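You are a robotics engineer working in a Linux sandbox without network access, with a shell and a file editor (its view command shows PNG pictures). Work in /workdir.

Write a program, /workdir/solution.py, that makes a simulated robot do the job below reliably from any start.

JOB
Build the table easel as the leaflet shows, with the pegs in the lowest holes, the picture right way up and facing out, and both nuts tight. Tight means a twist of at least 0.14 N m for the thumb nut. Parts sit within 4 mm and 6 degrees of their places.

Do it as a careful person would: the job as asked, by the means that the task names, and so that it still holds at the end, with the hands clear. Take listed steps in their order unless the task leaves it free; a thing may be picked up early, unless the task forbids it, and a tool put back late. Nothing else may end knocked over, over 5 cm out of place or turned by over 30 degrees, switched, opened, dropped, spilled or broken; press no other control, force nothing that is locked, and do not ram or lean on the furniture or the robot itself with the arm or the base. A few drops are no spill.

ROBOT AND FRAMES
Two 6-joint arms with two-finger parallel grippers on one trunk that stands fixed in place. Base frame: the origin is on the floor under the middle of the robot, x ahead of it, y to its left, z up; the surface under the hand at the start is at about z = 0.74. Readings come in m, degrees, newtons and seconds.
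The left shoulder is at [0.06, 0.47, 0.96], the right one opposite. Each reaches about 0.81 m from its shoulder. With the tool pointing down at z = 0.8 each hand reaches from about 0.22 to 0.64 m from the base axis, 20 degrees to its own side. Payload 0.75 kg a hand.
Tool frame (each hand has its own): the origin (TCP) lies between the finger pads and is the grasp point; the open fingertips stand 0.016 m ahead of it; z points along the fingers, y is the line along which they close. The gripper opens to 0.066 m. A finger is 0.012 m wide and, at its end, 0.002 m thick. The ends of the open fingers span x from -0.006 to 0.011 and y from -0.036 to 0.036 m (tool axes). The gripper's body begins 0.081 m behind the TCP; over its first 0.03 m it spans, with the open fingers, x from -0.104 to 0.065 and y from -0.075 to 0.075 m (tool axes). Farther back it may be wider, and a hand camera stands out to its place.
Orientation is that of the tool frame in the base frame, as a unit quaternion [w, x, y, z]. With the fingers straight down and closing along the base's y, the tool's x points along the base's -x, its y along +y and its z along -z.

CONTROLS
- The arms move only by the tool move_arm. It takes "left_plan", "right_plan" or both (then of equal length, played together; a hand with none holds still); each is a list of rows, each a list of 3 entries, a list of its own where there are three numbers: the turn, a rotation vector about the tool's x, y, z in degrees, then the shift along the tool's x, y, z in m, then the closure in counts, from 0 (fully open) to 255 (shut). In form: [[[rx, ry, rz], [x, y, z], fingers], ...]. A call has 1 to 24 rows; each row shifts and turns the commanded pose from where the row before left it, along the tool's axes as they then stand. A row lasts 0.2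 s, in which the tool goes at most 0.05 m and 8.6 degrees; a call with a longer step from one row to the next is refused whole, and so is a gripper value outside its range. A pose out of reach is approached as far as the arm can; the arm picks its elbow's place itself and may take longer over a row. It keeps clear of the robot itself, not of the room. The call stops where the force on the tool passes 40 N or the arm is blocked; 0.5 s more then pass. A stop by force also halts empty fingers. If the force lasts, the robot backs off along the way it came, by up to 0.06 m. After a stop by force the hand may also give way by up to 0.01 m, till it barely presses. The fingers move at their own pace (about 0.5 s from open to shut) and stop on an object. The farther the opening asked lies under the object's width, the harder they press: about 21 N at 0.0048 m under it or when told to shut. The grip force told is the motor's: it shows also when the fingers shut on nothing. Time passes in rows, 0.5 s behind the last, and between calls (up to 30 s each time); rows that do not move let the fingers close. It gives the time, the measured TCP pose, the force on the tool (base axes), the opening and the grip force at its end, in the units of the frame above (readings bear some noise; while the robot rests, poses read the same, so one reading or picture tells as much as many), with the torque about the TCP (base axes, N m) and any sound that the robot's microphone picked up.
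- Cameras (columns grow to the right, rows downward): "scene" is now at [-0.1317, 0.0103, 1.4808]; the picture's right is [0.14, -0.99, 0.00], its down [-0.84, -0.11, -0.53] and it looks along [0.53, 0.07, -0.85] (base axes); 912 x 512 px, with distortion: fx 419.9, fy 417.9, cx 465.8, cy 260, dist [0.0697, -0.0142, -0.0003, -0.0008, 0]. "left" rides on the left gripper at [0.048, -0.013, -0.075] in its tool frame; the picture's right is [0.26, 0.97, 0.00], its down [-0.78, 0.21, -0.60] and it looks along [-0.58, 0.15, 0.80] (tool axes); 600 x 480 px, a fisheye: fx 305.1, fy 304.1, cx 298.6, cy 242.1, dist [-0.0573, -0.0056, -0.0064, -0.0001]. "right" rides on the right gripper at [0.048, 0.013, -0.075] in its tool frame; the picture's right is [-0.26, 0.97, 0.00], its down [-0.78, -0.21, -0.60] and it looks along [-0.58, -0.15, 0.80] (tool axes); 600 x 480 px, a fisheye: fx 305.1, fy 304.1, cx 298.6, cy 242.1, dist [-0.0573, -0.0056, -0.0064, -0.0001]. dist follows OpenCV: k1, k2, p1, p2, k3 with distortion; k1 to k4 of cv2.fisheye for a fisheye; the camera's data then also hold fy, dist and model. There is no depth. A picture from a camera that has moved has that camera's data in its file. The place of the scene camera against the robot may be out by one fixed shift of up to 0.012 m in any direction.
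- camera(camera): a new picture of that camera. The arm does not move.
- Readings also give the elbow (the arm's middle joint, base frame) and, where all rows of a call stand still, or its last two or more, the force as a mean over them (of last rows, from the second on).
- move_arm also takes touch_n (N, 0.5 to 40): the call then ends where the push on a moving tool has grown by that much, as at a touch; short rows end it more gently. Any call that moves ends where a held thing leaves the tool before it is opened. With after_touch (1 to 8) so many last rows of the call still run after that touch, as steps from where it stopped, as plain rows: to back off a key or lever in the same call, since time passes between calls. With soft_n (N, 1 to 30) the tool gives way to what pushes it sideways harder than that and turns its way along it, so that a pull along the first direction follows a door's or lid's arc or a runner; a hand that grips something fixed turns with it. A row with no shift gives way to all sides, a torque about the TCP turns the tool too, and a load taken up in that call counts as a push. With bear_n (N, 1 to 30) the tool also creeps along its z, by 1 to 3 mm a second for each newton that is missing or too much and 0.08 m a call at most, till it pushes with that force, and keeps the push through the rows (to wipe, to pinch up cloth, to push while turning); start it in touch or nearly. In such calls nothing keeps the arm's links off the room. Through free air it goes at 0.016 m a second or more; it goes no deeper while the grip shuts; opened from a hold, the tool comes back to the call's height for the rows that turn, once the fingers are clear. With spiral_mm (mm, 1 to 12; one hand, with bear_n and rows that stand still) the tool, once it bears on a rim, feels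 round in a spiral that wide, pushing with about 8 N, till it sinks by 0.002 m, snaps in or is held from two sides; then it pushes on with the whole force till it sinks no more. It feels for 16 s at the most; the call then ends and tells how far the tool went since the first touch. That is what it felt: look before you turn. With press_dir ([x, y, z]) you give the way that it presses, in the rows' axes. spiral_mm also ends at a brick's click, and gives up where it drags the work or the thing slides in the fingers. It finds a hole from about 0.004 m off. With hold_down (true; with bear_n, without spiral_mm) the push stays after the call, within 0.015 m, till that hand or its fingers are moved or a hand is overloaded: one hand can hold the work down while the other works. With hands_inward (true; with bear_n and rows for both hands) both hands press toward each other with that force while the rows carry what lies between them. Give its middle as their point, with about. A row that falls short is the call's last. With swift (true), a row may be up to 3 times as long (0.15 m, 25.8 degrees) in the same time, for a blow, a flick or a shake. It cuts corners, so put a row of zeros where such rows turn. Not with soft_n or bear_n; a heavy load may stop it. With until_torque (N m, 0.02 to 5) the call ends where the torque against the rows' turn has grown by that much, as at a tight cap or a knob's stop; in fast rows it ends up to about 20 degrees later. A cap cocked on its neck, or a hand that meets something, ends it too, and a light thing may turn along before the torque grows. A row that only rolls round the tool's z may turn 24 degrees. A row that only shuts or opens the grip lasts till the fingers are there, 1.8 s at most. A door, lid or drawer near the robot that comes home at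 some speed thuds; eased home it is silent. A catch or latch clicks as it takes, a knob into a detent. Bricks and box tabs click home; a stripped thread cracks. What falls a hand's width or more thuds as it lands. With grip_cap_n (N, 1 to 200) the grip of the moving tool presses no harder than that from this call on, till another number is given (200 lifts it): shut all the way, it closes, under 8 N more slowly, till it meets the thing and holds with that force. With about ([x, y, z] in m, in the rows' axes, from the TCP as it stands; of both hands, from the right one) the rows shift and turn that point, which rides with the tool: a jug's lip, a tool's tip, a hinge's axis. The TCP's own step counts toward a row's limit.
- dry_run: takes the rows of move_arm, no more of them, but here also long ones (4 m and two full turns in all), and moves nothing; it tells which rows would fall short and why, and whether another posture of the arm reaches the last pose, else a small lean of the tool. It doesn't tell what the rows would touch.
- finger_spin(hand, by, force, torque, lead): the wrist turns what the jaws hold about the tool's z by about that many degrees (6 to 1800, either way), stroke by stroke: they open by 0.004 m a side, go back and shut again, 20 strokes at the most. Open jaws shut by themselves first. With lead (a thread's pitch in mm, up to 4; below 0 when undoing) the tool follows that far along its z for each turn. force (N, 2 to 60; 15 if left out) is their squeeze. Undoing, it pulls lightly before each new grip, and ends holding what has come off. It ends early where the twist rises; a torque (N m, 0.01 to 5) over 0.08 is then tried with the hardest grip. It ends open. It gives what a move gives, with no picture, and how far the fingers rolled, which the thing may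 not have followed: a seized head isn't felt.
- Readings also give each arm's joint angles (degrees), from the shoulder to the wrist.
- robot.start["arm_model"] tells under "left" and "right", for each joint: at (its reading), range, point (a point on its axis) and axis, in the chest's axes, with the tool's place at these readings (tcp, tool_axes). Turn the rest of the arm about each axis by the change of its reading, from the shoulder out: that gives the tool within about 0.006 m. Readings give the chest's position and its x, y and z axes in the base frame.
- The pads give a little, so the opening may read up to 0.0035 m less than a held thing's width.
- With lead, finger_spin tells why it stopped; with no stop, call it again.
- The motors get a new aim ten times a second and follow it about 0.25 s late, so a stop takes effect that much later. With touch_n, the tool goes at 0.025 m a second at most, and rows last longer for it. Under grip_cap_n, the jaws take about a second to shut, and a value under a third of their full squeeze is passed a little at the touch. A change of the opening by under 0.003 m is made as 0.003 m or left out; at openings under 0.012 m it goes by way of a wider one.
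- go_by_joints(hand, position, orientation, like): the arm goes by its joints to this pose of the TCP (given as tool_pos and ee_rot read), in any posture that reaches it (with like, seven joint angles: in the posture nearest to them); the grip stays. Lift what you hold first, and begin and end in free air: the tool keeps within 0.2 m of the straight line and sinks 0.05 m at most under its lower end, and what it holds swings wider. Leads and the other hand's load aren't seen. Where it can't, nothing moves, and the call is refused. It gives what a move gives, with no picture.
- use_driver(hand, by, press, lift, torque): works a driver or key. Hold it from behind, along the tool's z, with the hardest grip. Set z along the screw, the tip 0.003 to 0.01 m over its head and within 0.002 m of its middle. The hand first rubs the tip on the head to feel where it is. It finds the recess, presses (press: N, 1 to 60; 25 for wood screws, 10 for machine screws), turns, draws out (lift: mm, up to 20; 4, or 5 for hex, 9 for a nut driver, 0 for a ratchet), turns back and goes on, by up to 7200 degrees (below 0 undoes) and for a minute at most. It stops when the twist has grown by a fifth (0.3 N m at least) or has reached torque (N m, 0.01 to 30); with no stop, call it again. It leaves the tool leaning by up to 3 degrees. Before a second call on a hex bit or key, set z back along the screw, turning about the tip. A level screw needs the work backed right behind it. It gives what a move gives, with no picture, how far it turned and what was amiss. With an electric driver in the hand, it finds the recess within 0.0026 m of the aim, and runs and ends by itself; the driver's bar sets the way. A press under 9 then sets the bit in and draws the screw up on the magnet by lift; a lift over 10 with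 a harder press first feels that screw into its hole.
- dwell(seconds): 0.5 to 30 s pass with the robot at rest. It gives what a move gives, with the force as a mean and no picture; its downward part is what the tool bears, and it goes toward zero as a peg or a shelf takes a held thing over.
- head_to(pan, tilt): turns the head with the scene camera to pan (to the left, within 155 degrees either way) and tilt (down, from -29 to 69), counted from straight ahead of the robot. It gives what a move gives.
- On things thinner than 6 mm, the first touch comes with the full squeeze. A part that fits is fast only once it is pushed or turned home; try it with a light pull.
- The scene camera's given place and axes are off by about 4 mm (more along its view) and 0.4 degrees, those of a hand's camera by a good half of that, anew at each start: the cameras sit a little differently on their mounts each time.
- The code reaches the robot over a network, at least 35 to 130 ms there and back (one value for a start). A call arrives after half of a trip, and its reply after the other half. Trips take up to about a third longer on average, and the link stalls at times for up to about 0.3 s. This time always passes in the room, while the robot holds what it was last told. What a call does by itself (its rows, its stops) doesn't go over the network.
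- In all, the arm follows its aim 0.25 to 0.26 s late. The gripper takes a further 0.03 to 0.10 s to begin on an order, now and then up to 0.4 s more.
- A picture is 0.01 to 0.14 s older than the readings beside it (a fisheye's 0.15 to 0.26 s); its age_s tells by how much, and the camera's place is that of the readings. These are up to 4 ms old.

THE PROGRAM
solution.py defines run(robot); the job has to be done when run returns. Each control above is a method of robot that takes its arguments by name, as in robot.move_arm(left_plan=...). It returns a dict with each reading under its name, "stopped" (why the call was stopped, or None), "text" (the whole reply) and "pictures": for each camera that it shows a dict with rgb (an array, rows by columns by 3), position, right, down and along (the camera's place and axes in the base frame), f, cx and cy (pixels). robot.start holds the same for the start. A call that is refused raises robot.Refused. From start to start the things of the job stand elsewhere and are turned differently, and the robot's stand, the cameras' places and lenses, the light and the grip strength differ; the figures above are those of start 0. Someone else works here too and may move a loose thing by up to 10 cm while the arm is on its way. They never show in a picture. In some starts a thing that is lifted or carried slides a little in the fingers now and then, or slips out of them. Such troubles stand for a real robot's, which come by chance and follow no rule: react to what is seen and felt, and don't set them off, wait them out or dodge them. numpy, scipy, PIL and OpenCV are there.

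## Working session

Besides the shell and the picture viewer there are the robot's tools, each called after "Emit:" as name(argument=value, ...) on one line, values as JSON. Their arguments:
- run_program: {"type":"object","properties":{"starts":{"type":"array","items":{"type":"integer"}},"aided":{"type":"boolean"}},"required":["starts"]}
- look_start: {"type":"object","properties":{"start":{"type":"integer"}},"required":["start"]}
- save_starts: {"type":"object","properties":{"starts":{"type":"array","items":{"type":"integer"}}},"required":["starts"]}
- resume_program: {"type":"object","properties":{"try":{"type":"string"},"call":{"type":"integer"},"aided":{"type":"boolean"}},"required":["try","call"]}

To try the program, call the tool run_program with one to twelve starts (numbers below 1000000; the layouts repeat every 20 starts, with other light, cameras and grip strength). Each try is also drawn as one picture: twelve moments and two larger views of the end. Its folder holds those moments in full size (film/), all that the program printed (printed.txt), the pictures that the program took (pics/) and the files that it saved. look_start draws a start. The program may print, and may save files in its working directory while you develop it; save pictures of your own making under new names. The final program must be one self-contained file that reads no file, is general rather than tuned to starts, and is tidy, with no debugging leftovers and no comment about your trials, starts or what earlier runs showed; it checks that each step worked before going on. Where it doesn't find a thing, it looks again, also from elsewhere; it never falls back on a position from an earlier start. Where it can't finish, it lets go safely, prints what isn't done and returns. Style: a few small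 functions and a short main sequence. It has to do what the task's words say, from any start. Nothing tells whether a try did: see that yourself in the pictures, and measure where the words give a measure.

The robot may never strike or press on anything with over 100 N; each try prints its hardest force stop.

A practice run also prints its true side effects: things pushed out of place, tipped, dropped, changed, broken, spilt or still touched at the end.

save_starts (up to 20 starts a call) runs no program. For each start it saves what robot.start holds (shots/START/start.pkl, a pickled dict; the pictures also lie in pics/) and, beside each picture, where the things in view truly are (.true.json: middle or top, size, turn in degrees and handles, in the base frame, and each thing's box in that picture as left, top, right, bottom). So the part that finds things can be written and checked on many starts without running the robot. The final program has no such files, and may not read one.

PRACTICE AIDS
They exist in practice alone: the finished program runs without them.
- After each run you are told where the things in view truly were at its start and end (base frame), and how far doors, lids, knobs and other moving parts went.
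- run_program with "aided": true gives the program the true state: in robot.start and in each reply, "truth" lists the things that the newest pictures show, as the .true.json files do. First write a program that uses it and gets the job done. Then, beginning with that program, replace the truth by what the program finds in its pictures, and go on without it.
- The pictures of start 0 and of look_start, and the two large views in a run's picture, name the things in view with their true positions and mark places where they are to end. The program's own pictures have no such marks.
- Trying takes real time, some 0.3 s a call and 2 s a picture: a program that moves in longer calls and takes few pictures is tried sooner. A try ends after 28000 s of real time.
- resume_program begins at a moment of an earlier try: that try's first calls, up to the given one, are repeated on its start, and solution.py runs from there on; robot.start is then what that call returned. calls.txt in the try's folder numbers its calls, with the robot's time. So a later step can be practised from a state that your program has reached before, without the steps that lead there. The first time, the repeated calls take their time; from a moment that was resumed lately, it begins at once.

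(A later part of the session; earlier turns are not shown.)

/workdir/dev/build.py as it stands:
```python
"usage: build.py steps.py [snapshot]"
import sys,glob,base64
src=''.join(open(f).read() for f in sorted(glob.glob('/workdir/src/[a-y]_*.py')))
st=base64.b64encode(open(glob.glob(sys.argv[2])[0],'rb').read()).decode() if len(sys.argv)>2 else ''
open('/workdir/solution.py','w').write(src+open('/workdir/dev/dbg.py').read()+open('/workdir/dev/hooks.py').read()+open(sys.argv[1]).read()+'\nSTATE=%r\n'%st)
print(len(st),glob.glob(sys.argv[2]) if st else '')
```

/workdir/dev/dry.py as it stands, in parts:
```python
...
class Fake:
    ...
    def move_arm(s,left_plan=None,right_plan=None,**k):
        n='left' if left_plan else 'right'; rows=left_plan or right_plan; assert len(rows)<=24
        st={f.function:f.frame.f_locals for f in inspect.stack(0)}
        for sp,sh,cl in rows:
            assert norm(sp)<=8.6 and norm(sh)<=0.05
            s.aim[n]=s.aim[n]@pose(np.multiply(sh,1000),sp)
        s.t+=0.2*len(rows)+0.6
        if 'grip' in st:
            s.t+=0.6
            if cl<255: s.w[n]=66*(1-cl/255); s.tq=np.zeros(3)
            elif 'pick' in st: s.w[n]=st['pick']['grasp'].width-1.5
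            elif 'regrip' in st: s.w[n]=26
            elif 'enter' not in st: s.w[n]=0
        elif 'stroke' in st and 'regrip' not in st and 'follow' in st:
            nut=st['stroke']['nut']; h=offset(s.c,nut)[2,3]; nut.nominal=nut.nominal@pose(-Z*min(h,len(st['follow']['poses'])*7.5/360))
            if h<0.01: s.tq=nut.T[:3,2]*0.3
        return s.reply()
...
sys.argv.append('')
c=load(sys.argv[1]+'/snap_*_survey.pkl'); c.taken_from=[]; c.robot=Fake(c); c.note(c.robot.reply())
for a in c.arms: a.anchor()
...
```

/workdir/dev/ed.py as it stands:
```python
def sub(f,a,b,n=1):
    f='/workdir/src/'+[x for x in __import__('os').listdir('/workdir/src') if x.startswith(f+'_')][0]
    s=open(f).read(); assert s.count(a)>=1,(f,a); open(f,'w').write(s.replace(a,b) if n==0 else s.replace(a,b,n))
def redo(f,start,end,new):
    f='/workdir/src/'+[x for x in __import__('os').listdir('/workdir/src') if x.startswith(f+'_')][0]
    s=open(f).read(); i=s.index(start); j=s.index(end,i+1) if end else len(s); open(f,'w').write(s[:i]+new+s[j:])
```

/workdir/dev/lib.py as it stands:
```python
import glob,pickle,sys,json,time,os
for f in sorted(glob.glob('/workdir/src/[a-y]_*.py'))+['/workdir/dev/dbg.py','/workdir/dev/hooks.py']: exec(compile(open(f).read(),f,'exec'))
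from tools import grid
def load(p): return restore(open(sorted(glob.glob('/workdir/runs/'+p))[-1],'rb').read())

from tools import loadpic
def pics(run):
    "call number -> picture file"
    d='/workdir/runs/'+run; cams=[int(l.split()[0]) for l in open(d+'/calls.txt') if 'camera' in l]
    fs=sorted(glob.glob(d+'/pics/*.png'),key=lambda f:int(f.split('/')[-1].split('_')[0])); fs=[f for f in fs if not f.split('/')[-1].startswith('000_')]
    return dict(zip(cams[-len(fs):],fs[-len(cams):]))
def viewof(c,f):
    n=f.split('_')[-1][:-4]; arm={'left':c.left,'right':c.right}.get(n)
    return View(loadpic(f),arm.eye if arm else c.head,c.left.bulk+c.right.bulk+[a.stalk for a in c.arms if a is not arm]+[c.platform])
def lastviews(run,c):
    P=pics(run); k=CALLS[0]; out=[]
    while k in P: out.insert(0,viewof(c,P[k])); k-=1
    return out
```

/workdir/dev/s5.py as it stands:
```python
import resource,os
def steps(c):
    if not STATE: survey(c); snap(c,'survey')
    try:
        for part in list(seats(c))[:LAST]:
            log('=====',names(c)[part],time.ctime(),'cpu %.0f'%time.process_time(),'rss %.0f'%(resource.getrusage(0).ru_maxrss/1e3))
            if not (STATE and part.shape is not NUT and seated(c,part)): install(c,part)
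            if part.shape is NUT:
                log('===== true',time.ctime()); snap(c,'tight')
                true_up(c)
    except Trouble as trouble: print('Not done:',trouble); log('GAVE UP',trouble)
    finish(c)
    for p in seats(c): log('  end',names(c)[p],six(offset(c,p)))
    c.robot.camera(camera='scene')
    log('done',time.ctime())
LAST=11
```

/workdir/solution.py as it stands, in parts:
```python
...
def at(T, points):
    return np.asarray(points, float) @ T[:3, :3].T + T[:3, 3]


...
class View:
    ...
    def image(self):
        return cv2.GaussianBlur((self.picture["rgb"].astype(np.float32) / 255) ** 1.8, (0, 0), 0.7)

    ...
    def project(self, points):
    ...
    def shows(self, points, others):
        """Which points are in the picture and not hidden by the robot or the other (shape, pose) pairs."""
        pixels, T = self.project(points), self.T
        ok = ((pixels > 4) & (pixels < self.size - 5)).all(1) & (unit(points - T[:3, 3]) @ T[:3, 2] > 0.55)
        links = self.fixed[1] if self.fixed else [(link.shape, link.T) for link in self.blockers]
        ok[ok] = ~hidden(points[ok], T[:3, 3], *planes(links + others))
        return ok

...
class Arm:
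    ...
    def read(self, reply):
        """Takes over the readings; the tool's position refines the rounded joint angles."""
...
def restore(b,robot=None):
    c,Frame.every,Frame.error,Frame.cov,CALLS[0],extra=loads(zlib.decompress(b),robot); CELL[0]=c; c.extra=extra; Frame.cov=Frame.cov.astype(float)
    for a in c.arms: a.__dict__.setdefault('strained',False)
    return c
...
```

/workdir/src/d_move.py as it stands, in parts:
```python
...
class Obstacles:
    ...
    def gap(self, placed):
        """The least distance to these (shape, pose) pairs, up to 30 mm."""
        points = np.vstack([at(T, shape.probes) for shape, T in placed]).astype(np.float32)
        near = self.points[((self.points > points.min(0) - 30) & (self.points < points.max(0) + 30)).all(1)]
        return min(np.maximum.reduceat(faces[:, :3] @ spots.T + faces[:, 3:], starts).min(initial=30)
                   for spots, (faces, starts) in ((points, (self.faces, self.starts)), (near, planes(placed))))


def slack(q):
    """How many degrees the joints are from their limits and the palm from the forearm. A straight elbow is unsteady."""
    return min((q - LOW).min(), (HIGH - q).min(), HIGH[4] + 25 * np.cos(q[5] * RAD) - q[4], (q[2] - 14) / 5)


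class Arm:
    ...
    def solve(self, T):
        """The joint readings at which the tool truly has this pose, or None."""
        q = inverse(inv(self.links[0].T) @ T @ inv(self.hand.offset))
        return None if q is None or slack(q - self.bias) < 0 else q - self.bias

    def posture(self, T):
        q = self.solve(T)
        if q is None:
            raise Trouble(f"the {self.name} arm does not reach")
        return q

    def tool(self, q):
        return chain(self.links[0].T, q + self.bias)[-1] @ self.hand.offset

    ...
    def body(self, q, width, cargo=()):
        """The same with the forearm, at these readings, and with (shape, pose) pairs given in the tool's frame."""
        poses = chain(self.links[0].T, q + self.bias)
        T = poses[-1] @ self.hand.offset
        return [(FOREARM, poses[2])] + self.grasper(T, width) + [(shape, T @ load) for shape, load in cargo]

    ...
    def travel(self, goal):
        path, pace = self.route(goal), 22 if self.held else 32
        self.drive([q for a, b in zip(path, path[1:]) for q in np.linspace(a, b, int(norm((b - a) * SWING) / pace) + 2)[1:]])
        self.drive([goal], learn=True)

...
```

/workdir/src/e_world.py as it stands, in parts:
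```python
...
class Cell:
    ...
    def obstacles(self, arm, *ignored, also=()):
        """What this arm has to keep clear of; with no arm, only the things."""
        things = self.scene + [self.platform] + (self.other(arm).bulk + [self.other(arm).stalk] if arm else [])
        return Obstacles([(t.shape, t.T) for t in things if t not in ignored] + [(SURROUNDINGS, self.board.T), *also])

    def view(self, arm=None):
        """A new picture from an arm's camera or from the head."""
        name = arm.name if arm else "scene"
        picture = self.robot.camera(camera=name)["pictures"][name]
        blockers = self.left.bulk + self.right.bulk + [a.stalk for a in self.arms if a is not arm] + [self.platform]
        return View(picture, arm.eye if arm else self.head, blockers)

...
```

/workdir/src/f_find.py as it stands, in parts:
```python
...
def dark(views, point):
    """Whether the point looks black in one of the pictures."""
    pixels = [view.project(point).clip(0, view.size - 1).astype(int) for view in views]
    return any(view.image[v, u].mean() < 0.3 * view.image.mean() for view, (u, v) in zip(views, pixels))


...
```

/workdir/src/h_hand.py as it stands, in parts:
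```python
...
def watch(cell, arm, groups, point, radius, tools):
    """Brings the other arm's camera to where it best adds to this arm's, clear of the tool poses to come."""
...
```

```bash
cd /workdir/dev; export OMP_NUM_THREADS=1; cat > e11.py <<'E'
from ed import *
redo('i','        postures = [arm.solve(self.tool(seat.entry + height','        watch(self.cell','''        tools = [self.tool(seat.entry + height, self.tip, -X * ahead) for height in (15, 25, 35, 50) for ahead in (0, 15)]
        postures = [q for q in map(arm.solve, tools) if q is not None and slack(q) > 1] or [arm.posture(tools[0])]
        arm.travel(max(postures, key=lambda q: min(obstacles.gap(arm.body(q, arm.width, arm.cargo)), 6)))
''')
E
python e11.py; sed -i 's/if h<0.01: s.tq=nut.T\[:3,2\]\*0.3/if h<0.01: s.w[n]+=0.7/; s/c.taken_from=\[\];/c.taken_from=[]; c.homes={};/' dry.py
(timeout 560 python dry.py 030_start8 > /tmp/d8.txt 2>&1 &) ; timeout 560 python dry.py 030_start4 > /tmp/d4.txt 2>&1; sleep 5; for f in /tmp/d8.txt /tmp/d4.txt; do grep -v 'seen\|  at \|  fk \|regrip\|stroke\|felt\|look' $f | sed 's/array//g' | cut -c1-200 | head -90; done
```

```text
[77 0s] ===== pot Mon Dec 28 14:34:29 2026 cpu 1 rss 94
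[77 0s] plan pot 8.8 [('left', ([ 2., -1., 30.]), ([ 0.4, -0.2, -0.9]))]
[110 55s] final -2.9 [ 0.01 -0.11 -0.  ] [-0.02 -0.01 -0.  ] base [29.88 -0.39  0.14  0.02  0.04 -0.  ]
[110 55s] ===== up0 Mon Dec 28 14:34:33 2026 cpu 5 rss 106
[110 55s] plan up0 10.5 [('left', ([ -5.,   0., 134.]), ([-1. ,  0. , -0.3]))]
[148 121s] final -2.9 [ 0.04 -0.03  0.  ] [ 0.   -0.01 -0.  ] base [29.88 -0.39  0.14  0.02  0.04 -0.  ]
[148 121s] ===== up1 Mon Dec 28 14:34:41 2026 cpu 13 rss 107
[148 121s] plan up1 9.1 [('left', ([ -5.,   0., 134.]), ([-1. ,  0. , -0.3]))]
[187 193s] final -2.9 [0.09 0.06 0.  ] [ 0.   -0.02  0.02] base [29.88 -0.39  0.14  0.02  0.04 -0.  ]
[187 193s] ===== peg0 Mon Dec 28 14:34:58 2026 cpu 30 rss 107
[187 193s] plan peg0 21.8 [('left', ([-4.,  0., 10.]), ([-1. ,  0. , -0.3]))]
[225 257s] final -3.0 [ 0.03 -0.05  0.  ] [-0.02  0.03  0.  ] base [29.88 -0.39  0.14  0.02  0.04 -0.  ]
[225 257s] ===== peg1 Mon Dec 28 14:35:04 2026 cpu 35 rss 107
[225 257s] plan peg1 12.2 [('left', ([-3.,  2.,  9.]), ([-0.8,  0.5, -0.4]))]
[265 328s] final -3.0 [ 0.02 -0.01  0.  ] [ 0.01 -0.    0.  ] base [29.88 -0.39  0.14  0.02  0.04 -0.  ]
[265 328s] ===== ledge Mon Dec 28 14:35:10 2026 cpu 41 rss 107
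[265 328s] plan ledge 31.8 [('right', ([-11.,   0.,   7.]), ([-0.1,  0. , -1. ])), ('left', ([-10.,  57.,   8.]), ([ 0. , -0.9, -0.4]))]
[332 457s] final -3.0 [ 0.03 -0.01 -0.  ] [-0. -0.  0.] base [29.88 -0.39  0.14  0.02  0.04 -0.  ]
[332 457s] ===== canvas Mon Dec 28 14:35:25 2026 cpu 56 rss 107
[332 457s] plan canvas 14.9 [('right', ([  0., -77., 110.]), ([ 0. ,  0.9, -0.5]))]
[370 525s] final -3.0 [ 0.09 -0.06 -0.  ] [ 0.    0.   -0.01] base [29.88 -0.39  0.14  0.02  0.04 -0.  ]
[370 525s] ===== clamp Mon Dec 28 14:35:29 2026 cpu 61 rss 107
[370 525s] plan clamp 14.5 [('right', ([ -8., -13.,   5.]), ([ 0. ,  0.7, -0.7]))]
[409 591s] final -3.0 [0.21 0.08 0.  ] [ 0.21 -0.3  -0.3 ] base [29.88 -0.39  0.14  0.02  0.04 -0.  ]
[409 591s] ===== rail Mon Dec 28 14:35:35 2026 cpu 66 rss 107
[409 591s] plan rail 11.0 [('right', ([0., 2., 5.]), ([ 0. ,  0.7, -0.7]))]
[445 654s] final -1.3 [ 0.02  0.04 -0.  ] [ 0. -0.  0.] base [29.88 -0.39  0.14  0.02  0.04 -0.  ]
[445 654s] ===== nut0 Mon Dec 28 14:35:44 2026 cpu 75 rss 148
[445 654s] plan nut0 16.8 [('left', ([1., 3., 8.]), ([ 0.2,  0.6, -0.7]))]
[476 712s] final 4.6 [-0.03 -0.05  0.  ] [-0. -0. -0.] base [29.88 -0.39  0.14  0.02  0.04 -0.  ]
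[476 712s] swing right 127.5 lean 30
[621 962s] ===== true Mon Dec 28 14:35:51 2026
[627 981s] gauge peg0 40 [0. 0. 4.] 45
[632 990s] gauge peg1 40 [0. 0. 4.] 43
[642 1017s] canvas [-1.03 -4.07 -3.07  0.    2.6  -0.01] meadow 0.3
[642 1017s] shove peg0 1.0187378 left (([-0.22, -0.25, -0.94]), ([-0.96, -0.1 ,  0.25]))
[645 1024s] steady right 5.99919960124224
[651 1037s]   advance right -14 [-0.01  0.   -0.01] base [29.88 -0.39 -0.  ]
[653 1039s]   advance right 4 [ 0.01  0.15 -0.02] base [29.88 -0.39 -0.  ]
[655 1041s]   pressed [ -53.96 -106.35   17.04] [0, 0, 0]
[661 1056s]   advance left -14 [ 0.01 -0.04  0.02] base [29.88 -0.39 -0.  ]
[662 1056s]   advance left -14 [ 0.01 -0.03  0.02] base [29.88 -0.39 -0.  ]
[663 1057s]   reached -10.0 depth 0 [-0.02 -0.01 10.04] [0, 0, 0]
[664 1058s]   reached -6.1 depth 0 [-0.02  0.02  6.09] [0, 0, 0]
[665 1059s]   reached -2.2 depth 0 [-0.01 -0.04  2.16] [0, 0, 0]
[666 1060s]   reached 1.8 depth 0 [-0.01 -0.02 -1.78] [0, 0, 0]
[669 1064s] shove peg1 0.78019714 left (([-0.24,  0.12, -0.96]), ([-0.9 ,  0.35,  0.27]))
[672 1075s] steady right 5.999946184042611
[677 1081s]   advance right -14 [-0.01 -0.02  0.05] base [29.88 -0.39 -0.  ]
[679 1084s]   advance right 4 [ 0.1  -0.    0.06] base [29.88 -0.39 -0.  ]
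[681 1085s]   pressed [ -51.91 -106.05   17.03] [0, 0, 0]
[687 1099s]   advance left -14 [-0.05  0.04 -0.01] base [29.88 -0.39 -0.  ]
[688 1100s]   advance left -14 [-0.04  0.03 -0.01] base [29.88 -0.39 -0.  ]
[689 1101s]   reached -10.0 depth 0 [ 0.01 -0.03 10.01] [0, 0, 0]
[690 1102s]   reached -6.0 depth 0 [0.01 0.02 6.02] [0, 0, 0]
[691 1102s]   reached -2.0 depth 0 [-0.02 -0.02  2.03] [0, 0, 0]
[692 1103s]   reached 2.0 depth 0 [-0.02  0.03 -1.96] [0, 0, 0]
[695 1108s] shove canvas 5.999464640690535 right (([ 0.22,  0.93, -0.3 ]), ([ 0.81, -0.  ,  0.59]))
[697 1114s] steady left 5.9989734301542965
[704 1131s]   advance left -14 [-0.03  0.03 -0.02] base [29.88 -0.39 -0.  ]
[706 1133s]   advance left 4 [-0.06  0.04 -0.01] base [29.88 -0.39 -0.  ]
[708 1135s]   pressed [-49.41 106.83  17.23] [0, 0, 0]
[714 1146s]   advance right -14 [-0.03  0.04 -0.03] base [29.88 -0.39 -0.  ]
[715 1146s]   advance right -14 [-0.03  0.03 -0.02] base [29.88 -0.39 -0.  ]
[716 1147s]   reached -10.0 depth 0 [  0.   -10.02   0.04] [0, 0, 0]
[717 1148s]   reached -6.1 depth 0 [-0.   -6.06 -0.03] [0, 0, 0]
[718 1149s]   reached -2.0 depth 0 [ 0.01 -2.04  0.03] [0, 0, 0]
[719 1150s]   reached 0.5 depth 0 [ 0.04  0.48 -0.  ] [0, 0, 0]
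[728 1169s] gauge peg0 40 [0. 0. 4.] 43
[77 0s] ===== pot Mon Dec 28 14:34:29 2026 cpu 1 rss 94
[77 0s] plan pot 9.5 [('left', ([ 2.,  1., 30.]), ([ 0.4,  0.2, -0.9]))]
[109 49s] final -2.8 [ 0.24 -0.1   0.  ] [-0.03 -0.02  0.02] base [29.9  -0.46  0.11  0.04  0.02 -0.03]
[109 49s] ===== up0 Mon Dec 28 14:34:33 2026 cpu 5 rss 106
[109 49s] plan up0 17.6 [('left', ([ -5.,   0., 134.]), ([-1. ,  0. , -0.3]))]
[147 112s] final -3.0 [-0.02  0.04  0.  ] [ 0. -0.  0.] base [29.9  -0.46  0.11  0.04  0.02 -0.03]
[147 112s] ===== up1 Mon Dec 28 14:34:40 2026 cpu 11 rss 107
[147 112s] plan up1 9.1 [('left', ([ -5.,   0., 134.]), ([-1. ,  0. , -0.3]))]
[186 178s] final -3.1 [-0.16 -0.21  0.  ] [-0.02  0.03 -0.05] base [29.9  -0.46  0.11  0.04  0.02 -0.03]
[186 178s] ===== peg0 Mon Dec 28 14:34:49 2026 cpu 20 rss 108
[186 178s] plan peg0 16.7 [('left', ([-3., -1.,  9.]), ([-0.8, -0.2, -0.6]))]
[226 245s] final -3.0 [ 0.02 -0.04  0.  ] [ 0.03 -0.04  0.  ] base [29.9  -0.46  0.11  0.04  0.02 -0.03]
[226 245s] ===== peg1 Mon Dec 28 14:34:55 2026 cpu 26 rss 108
[226 245s] plan peg1 11.4 [('left', ([-4.,  1.,  9.]), ([-0.9,  0.2, -0.4]))]
[266 315s] final -3.0 [-0.06  0.01  0.  ] [ 0.02  0.01 -0.01] base [29.9  -0.46  0.11  0.04  0.02 -0.03]
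[266 315s] ===== ledge Mon Dec 28 14:35:01 2026 cpu 32 rss 108
[266 315s] plan ledge 26.1 [('right', ([-10.,   0.,   6.]), ([ 0.,  0., -1.])), ('left', ([-10.,  87.,   8.]), ([ 0. , -0.9, -0.4]))]
[334 452s] final -3.0 [-0.01 -0.02 -0.  ] [ 0. -0.  0.] base [29.9  -0.46  0.11  0.04  0.02 -0.03]
[334 452s] ===== canvas Mon Dec 28 14:35:19 2026 cpu 51 rss 108
[334 452s] plan canvas 16.6 [('right', ([  0., -77., 110.]), ([ 0. ,  0.9, -0.5]))]
[371 518s] final -3.0 [ 1.12  0.03 -0.  ] [ 0.01 -0.26 -0.43] base [29.9  -0.46  0.11  0.04  0.02 -0.03]
[371 518s] ===== clamp Mon Dec 28 14:35:23 2026 cpu 54 rss 108
[371 518s] plan clamp 16.7 [('right', ([ -8., -28.,   5.]), ([ 0. ,  0.8, -0.6]))]
[409 582s] final -3.0 [ 0.02 -0.02 -0.  ] [ 0. -0.  0.] base [29.9  -0.46  0.11  0.04  0.02 -0.03]
[409 582s] ===== rail Mon Dec 28 14:35:27 2026 cpu 58 rss 108
[409 582s] plan rail 20.8 [('right', ([ 0., 12.,  5.]), ([-0. , -0.8, -0.6]))]
[444 642s] final -1.4 [-0.   -0.02 -0.  ] [ 0. -0. -0.] base [29.9  -0.46  0.11  0.04  0.02 -0.03]
[444 642s] ===== nut0 Mon Dec 28 14:35:38 2026 cpu 69 rss 126
[444 642s] plan nut0 21.8 [('left', ([-1., -3.,  9.]), ([-0.2, -0.8, -0.5]))]
[476 705s] final 4.6 [-0.01 -0.08  0.  ] [-0.01  0.01 -0.  ] base [29.9  -0.46  0.11  0.04  0.02 -0.03]
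[476 705s] swing right 105.0 lean 54
[631 967s] ===== true Mon Dec 28 14:35:44 2026
[635 974s] gauge peg0 40 [0. 0. 4.] 42
[640 984s] gauge peg1 40 [-0.  0.  4.] 43
[650 1007s] canvas [-0.32 -3.98 -3.08  0.    2.34 -0.43] meadow 0.3
[650 1007s] shove peg0 2.1938477 right (([-0.18,  0.06, -0.98]), ([ 0.92, -0.33, -0.19]))
[652 1014s] steady left 5.999492050076889
[658 1026s]   advance left -14 [ 0.04 -0.   -0.03] base [29.9  -0.46 -0.03]
[660 1029s]   advance left 4 [ 0.18 -0.19  0.03] base [29.9  -0.46 -0.03]
[662 1030s]   pressed [-27.97 103.3   16.97] [0, 0, 0]
[668 1043s]   advance right -14 [-0.02 -0.02  0.04] base [29.9  -0.46 -0.03]
[669 1044s]   advance right -14 [-0.02 -0.01  0.03] base [29.9  -0.46 -0.03]
[670 1045s]   reached -10.0 depth 0 [0.04 0.03 9.97] [0, 0, 0]
[671 1046s]   reached -6.0 depth 0 [0.01 0.07 6.  ] [0, 0, 0]
[672 1047s]   reached -2.0 depth 0 [ 0.03 -0.02  2.  ] [0, 0, 0]
[673 1048s]   reached 2.0 depth 0 [-0.    0.02 -1.97] [0, 0, 0]
[676 1052s] shove peg1 2.2480164 left (([-0.13, -0.07, -0.99]), ([ 0.67, -0.74, -0.04]))
[679 1059s] steady right 5.998673858695172
[685 1070s]   advance right -14 [ 0.01 -0.03 -0.04] base [29.9  -0.46 -0.03]
[687 1073s]   advance right 4 [-0.1   0.06 -0.03] base [29.9  -0.46 -0.03]
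[689 1074s]   pressed [ -49.37 -105.38   17.3 ] [0, 0, 0]
[695 1088s]   advance left -14 [ 0.01  0.04 -0.01] base [29.9  -0.46 -0.03]
[696 1089s]   advance left -14 [ 0.01  0.03 -0.01] base [29.9  -0.46 -0.03]
[697 1090s]   reached -10.0 depth 0 [-0.04  0.04  9.96] [0, 0, 0]
[698 1090s]   reached -5.9 depth 0 [0.   0.04 5.91] [0, 0, 0]
[699 1091s]   reached -1.9 depth 0 [-0.04 -0.04  1.88] [0, 0, 0]
[700 1092s]   reached 2.1 depth 0 [-0.05  0.04 -2.07] [0, 0, 0]
[703 1097s] shove canvas 5.999464640690535 right (([ 0.22,  0.93, -0.3 ]), ([ 0.81, -0.  ,  0.59]))
[707 1111s] steady left 5.99932625521517
[713 1123s]   advance left -14 [-0.04  0.01 -0.02] base [29.9  -0.46 -0.03]
[715 1126s]   advance left 4 [ 0.02 -0.01 -0.01] base [29.9  -0.46 -0.03]
[717 1127s]   pressed [-22.9  102.94  17.23] [0, 0, 0]
[723 1138s]   advance right -14 [ 0.01  0.02 -0.02] base [29.9  -0.46 -0.03]
[724 1139s]   advance right -14 [ 0.01  0.01 -0.02] base [29.9  -0.46 -0.03]
[725 1140s]   reached -10.0 depth 0 [  0.02 -10.     0.04] [0, 0, 0]
[726 1141s]   reached -6.0 depth 0 [ 0.04 -5.97  0.08] [0, 0, 0]
[727 1141s]   reached -2.0 depth 0 [ 0.02 -1.99 -0.01] [0, 0, 0]
[728 1142s]   reached 0.5 depth 0 [0.03 0.52 0.02] [0, 0, 0]
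[737 1162s] gauge peg0 40 [0. 0. 4.] 43
[743 1179s] gauge peg1 40 [-0.  0.  4.] 44
[753 1202s] canvas [ 0. -0. -0. -0. -0. -0.] meadow 0.3
[753 1202s] ===== nut1 Mon Dec 28 14:36:47 2026 cpu 138 rss 126
[753 1202s] plan nut1 14.1 [('left', ([2., 1., 8.]), ([ 0.6,  0.3, -0.7]))]
[787 1269s] final 4.6 [0.02 0.   0.  ] [-0.   -0.   -0.01] base [29.9  -0.46  0.11  0.04  0.02 -0.03]
[787 1269s] swing left 97.5 lean 54
[950 1538s] ===== true Mon Dec 28 14:36:53 2026
[955 1552s] gauge peg0 40 [0. 0. 4.] 45
[960 1563s] gauge peg1 40 [-0.  0.  4.] 43
[972 1597s] canvas [ 0. -0. -0. -0. -0. -0.] meadow 0.3
[980 1614s]   end pot [ 0.24 -0.1  -2.77 -0.03 -0.02  0.02]
[980 1614s]   end up0 [-0.02  0.04 -2.96  0.   -0.    0.  ]
[980 1614s]   end up1 [-0.16 -0.21 -3.13 -0.02  0.03 -0.05]
[980 1614s]   end peg0 [ 0.  0. -0. -0.  0. -0.]
[980 1614s]   end peg1 [-0.  0.  0. -0. -0.  0.]
[980 1614s]   end ledge [-0.01 -0.02 -3.01  0.   -0.    0.  ]
[980 1614s]   end canvas [ 0. -0. -0. -0. -0. -0.]
[980 1614s]   end clamp [ 0.02 -0.02 -3.02  0.   -0.    0.  ]
[980 1614s]   end rail [-0.   -0.02 -1.39  0.   -0.   -0.  ]
[980 1614s]   end nut0 [-0.01 -0.08  0.   -0.01  0.01 -0.  ]
[980 1614s]   end nut1 [ 0.02  0.    0.   -0.   -0.   -0.01]
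```

```bash
cd /workdir/dev; export OMP_NUM_THREADS=1; cat > z25.py <<'E'
exec(open('lib.py').read())
def pre(run,k0):
    c=restore(open('/workdir/runs/%s/pre_%04d.pkl'%(run,k0),'rb').read()); arms,groups=c.extra
    P_=pics(run); return c,[viewof(c,P_[k0+1+j]) for j in range(len(arms))],groups
for run in sys.argv[1:]:
    pres=sorted(int(f[-8:-4]) for f in glob.glob('/workdir/runs/%s/pre_*.pkl'%run))
    out=[]
    for k0 in pres[2:14]:
        c,views,g=pre(run,k0); v=views[0]
        for p in c.pegs:
            pt=at(p.T,Z*9)
            if v.shows(pt[None],[(b.shape,b.T) for b in c.scene if b is not p])[0]:
                u,w=v.project(pt).astype(int); out.append(v.image[w,u].mean()/v.image.mean())
    print(run,np.round(out,2))
E
python z25.py 030_start4 030_start8 030_start12 030_start16 030_start19 030_start10; python build.py s5.py; ls -la ../solution.py
```

```text
030_start4 [0.05 0.08 0.29 0.44 0.15 0.23 0.08 0.2  0.29 0.33 0.05 0.06 0.33 0.29 0.22 0.22 0.27]
030_start8 [0.07 0.13 0.07 0.15 1.03 1.67 0.48 0.88 0.44 0.39 0.13 0.12 0.42 0.27 0.27 0.3 ]
030_start12 [0.23 0.2  0.05 0.03 0.25 0.24 0.58 0.64 1.   1.11 0.15 0.09 0.05 0.04 0.12 0.1  0.16 0.29 0.08 0.14]
030_start16 [0.3  0.4  0.16 0.18 0.26 0.16 0.3  0.28 0.13 0.06 0.34 0.32 0.15 0.08 0.07 0.08 0.52 0.44 0.31 0.37 0.08 0.16 0.06 0.09]
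030_start19 [0.03 0.03 0.36 0.2  0.48 0.55 0.41 1.01 0.25 0.56 0.22 0.19 0.18 0.08 0.13 0.17 0.25 0.12 0.47 0.73 0.57 0.77]
030_start10 [0.55 0.22 0.36 0.38 0.5  0.38 0.1  0.29 1.29 0.09 0.14 0.08 0.07 0.13 0.12 0.1  0.11]
0 
-rw-r--r-- 1 agent agent 93676 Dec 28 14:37 ../solution.py
```

```bash
cd /workdir/dev; python - <<'E'
from ed import *
sub('f','< 0.3 * view.image.mean()','< 0.7 * view.image.mean()')
sub('f','Whether the point looks black','Whether the point looks dark')
E
python build.py s5.py; du -sh ../runs
```

```text
0 
4.3G	../runs
```

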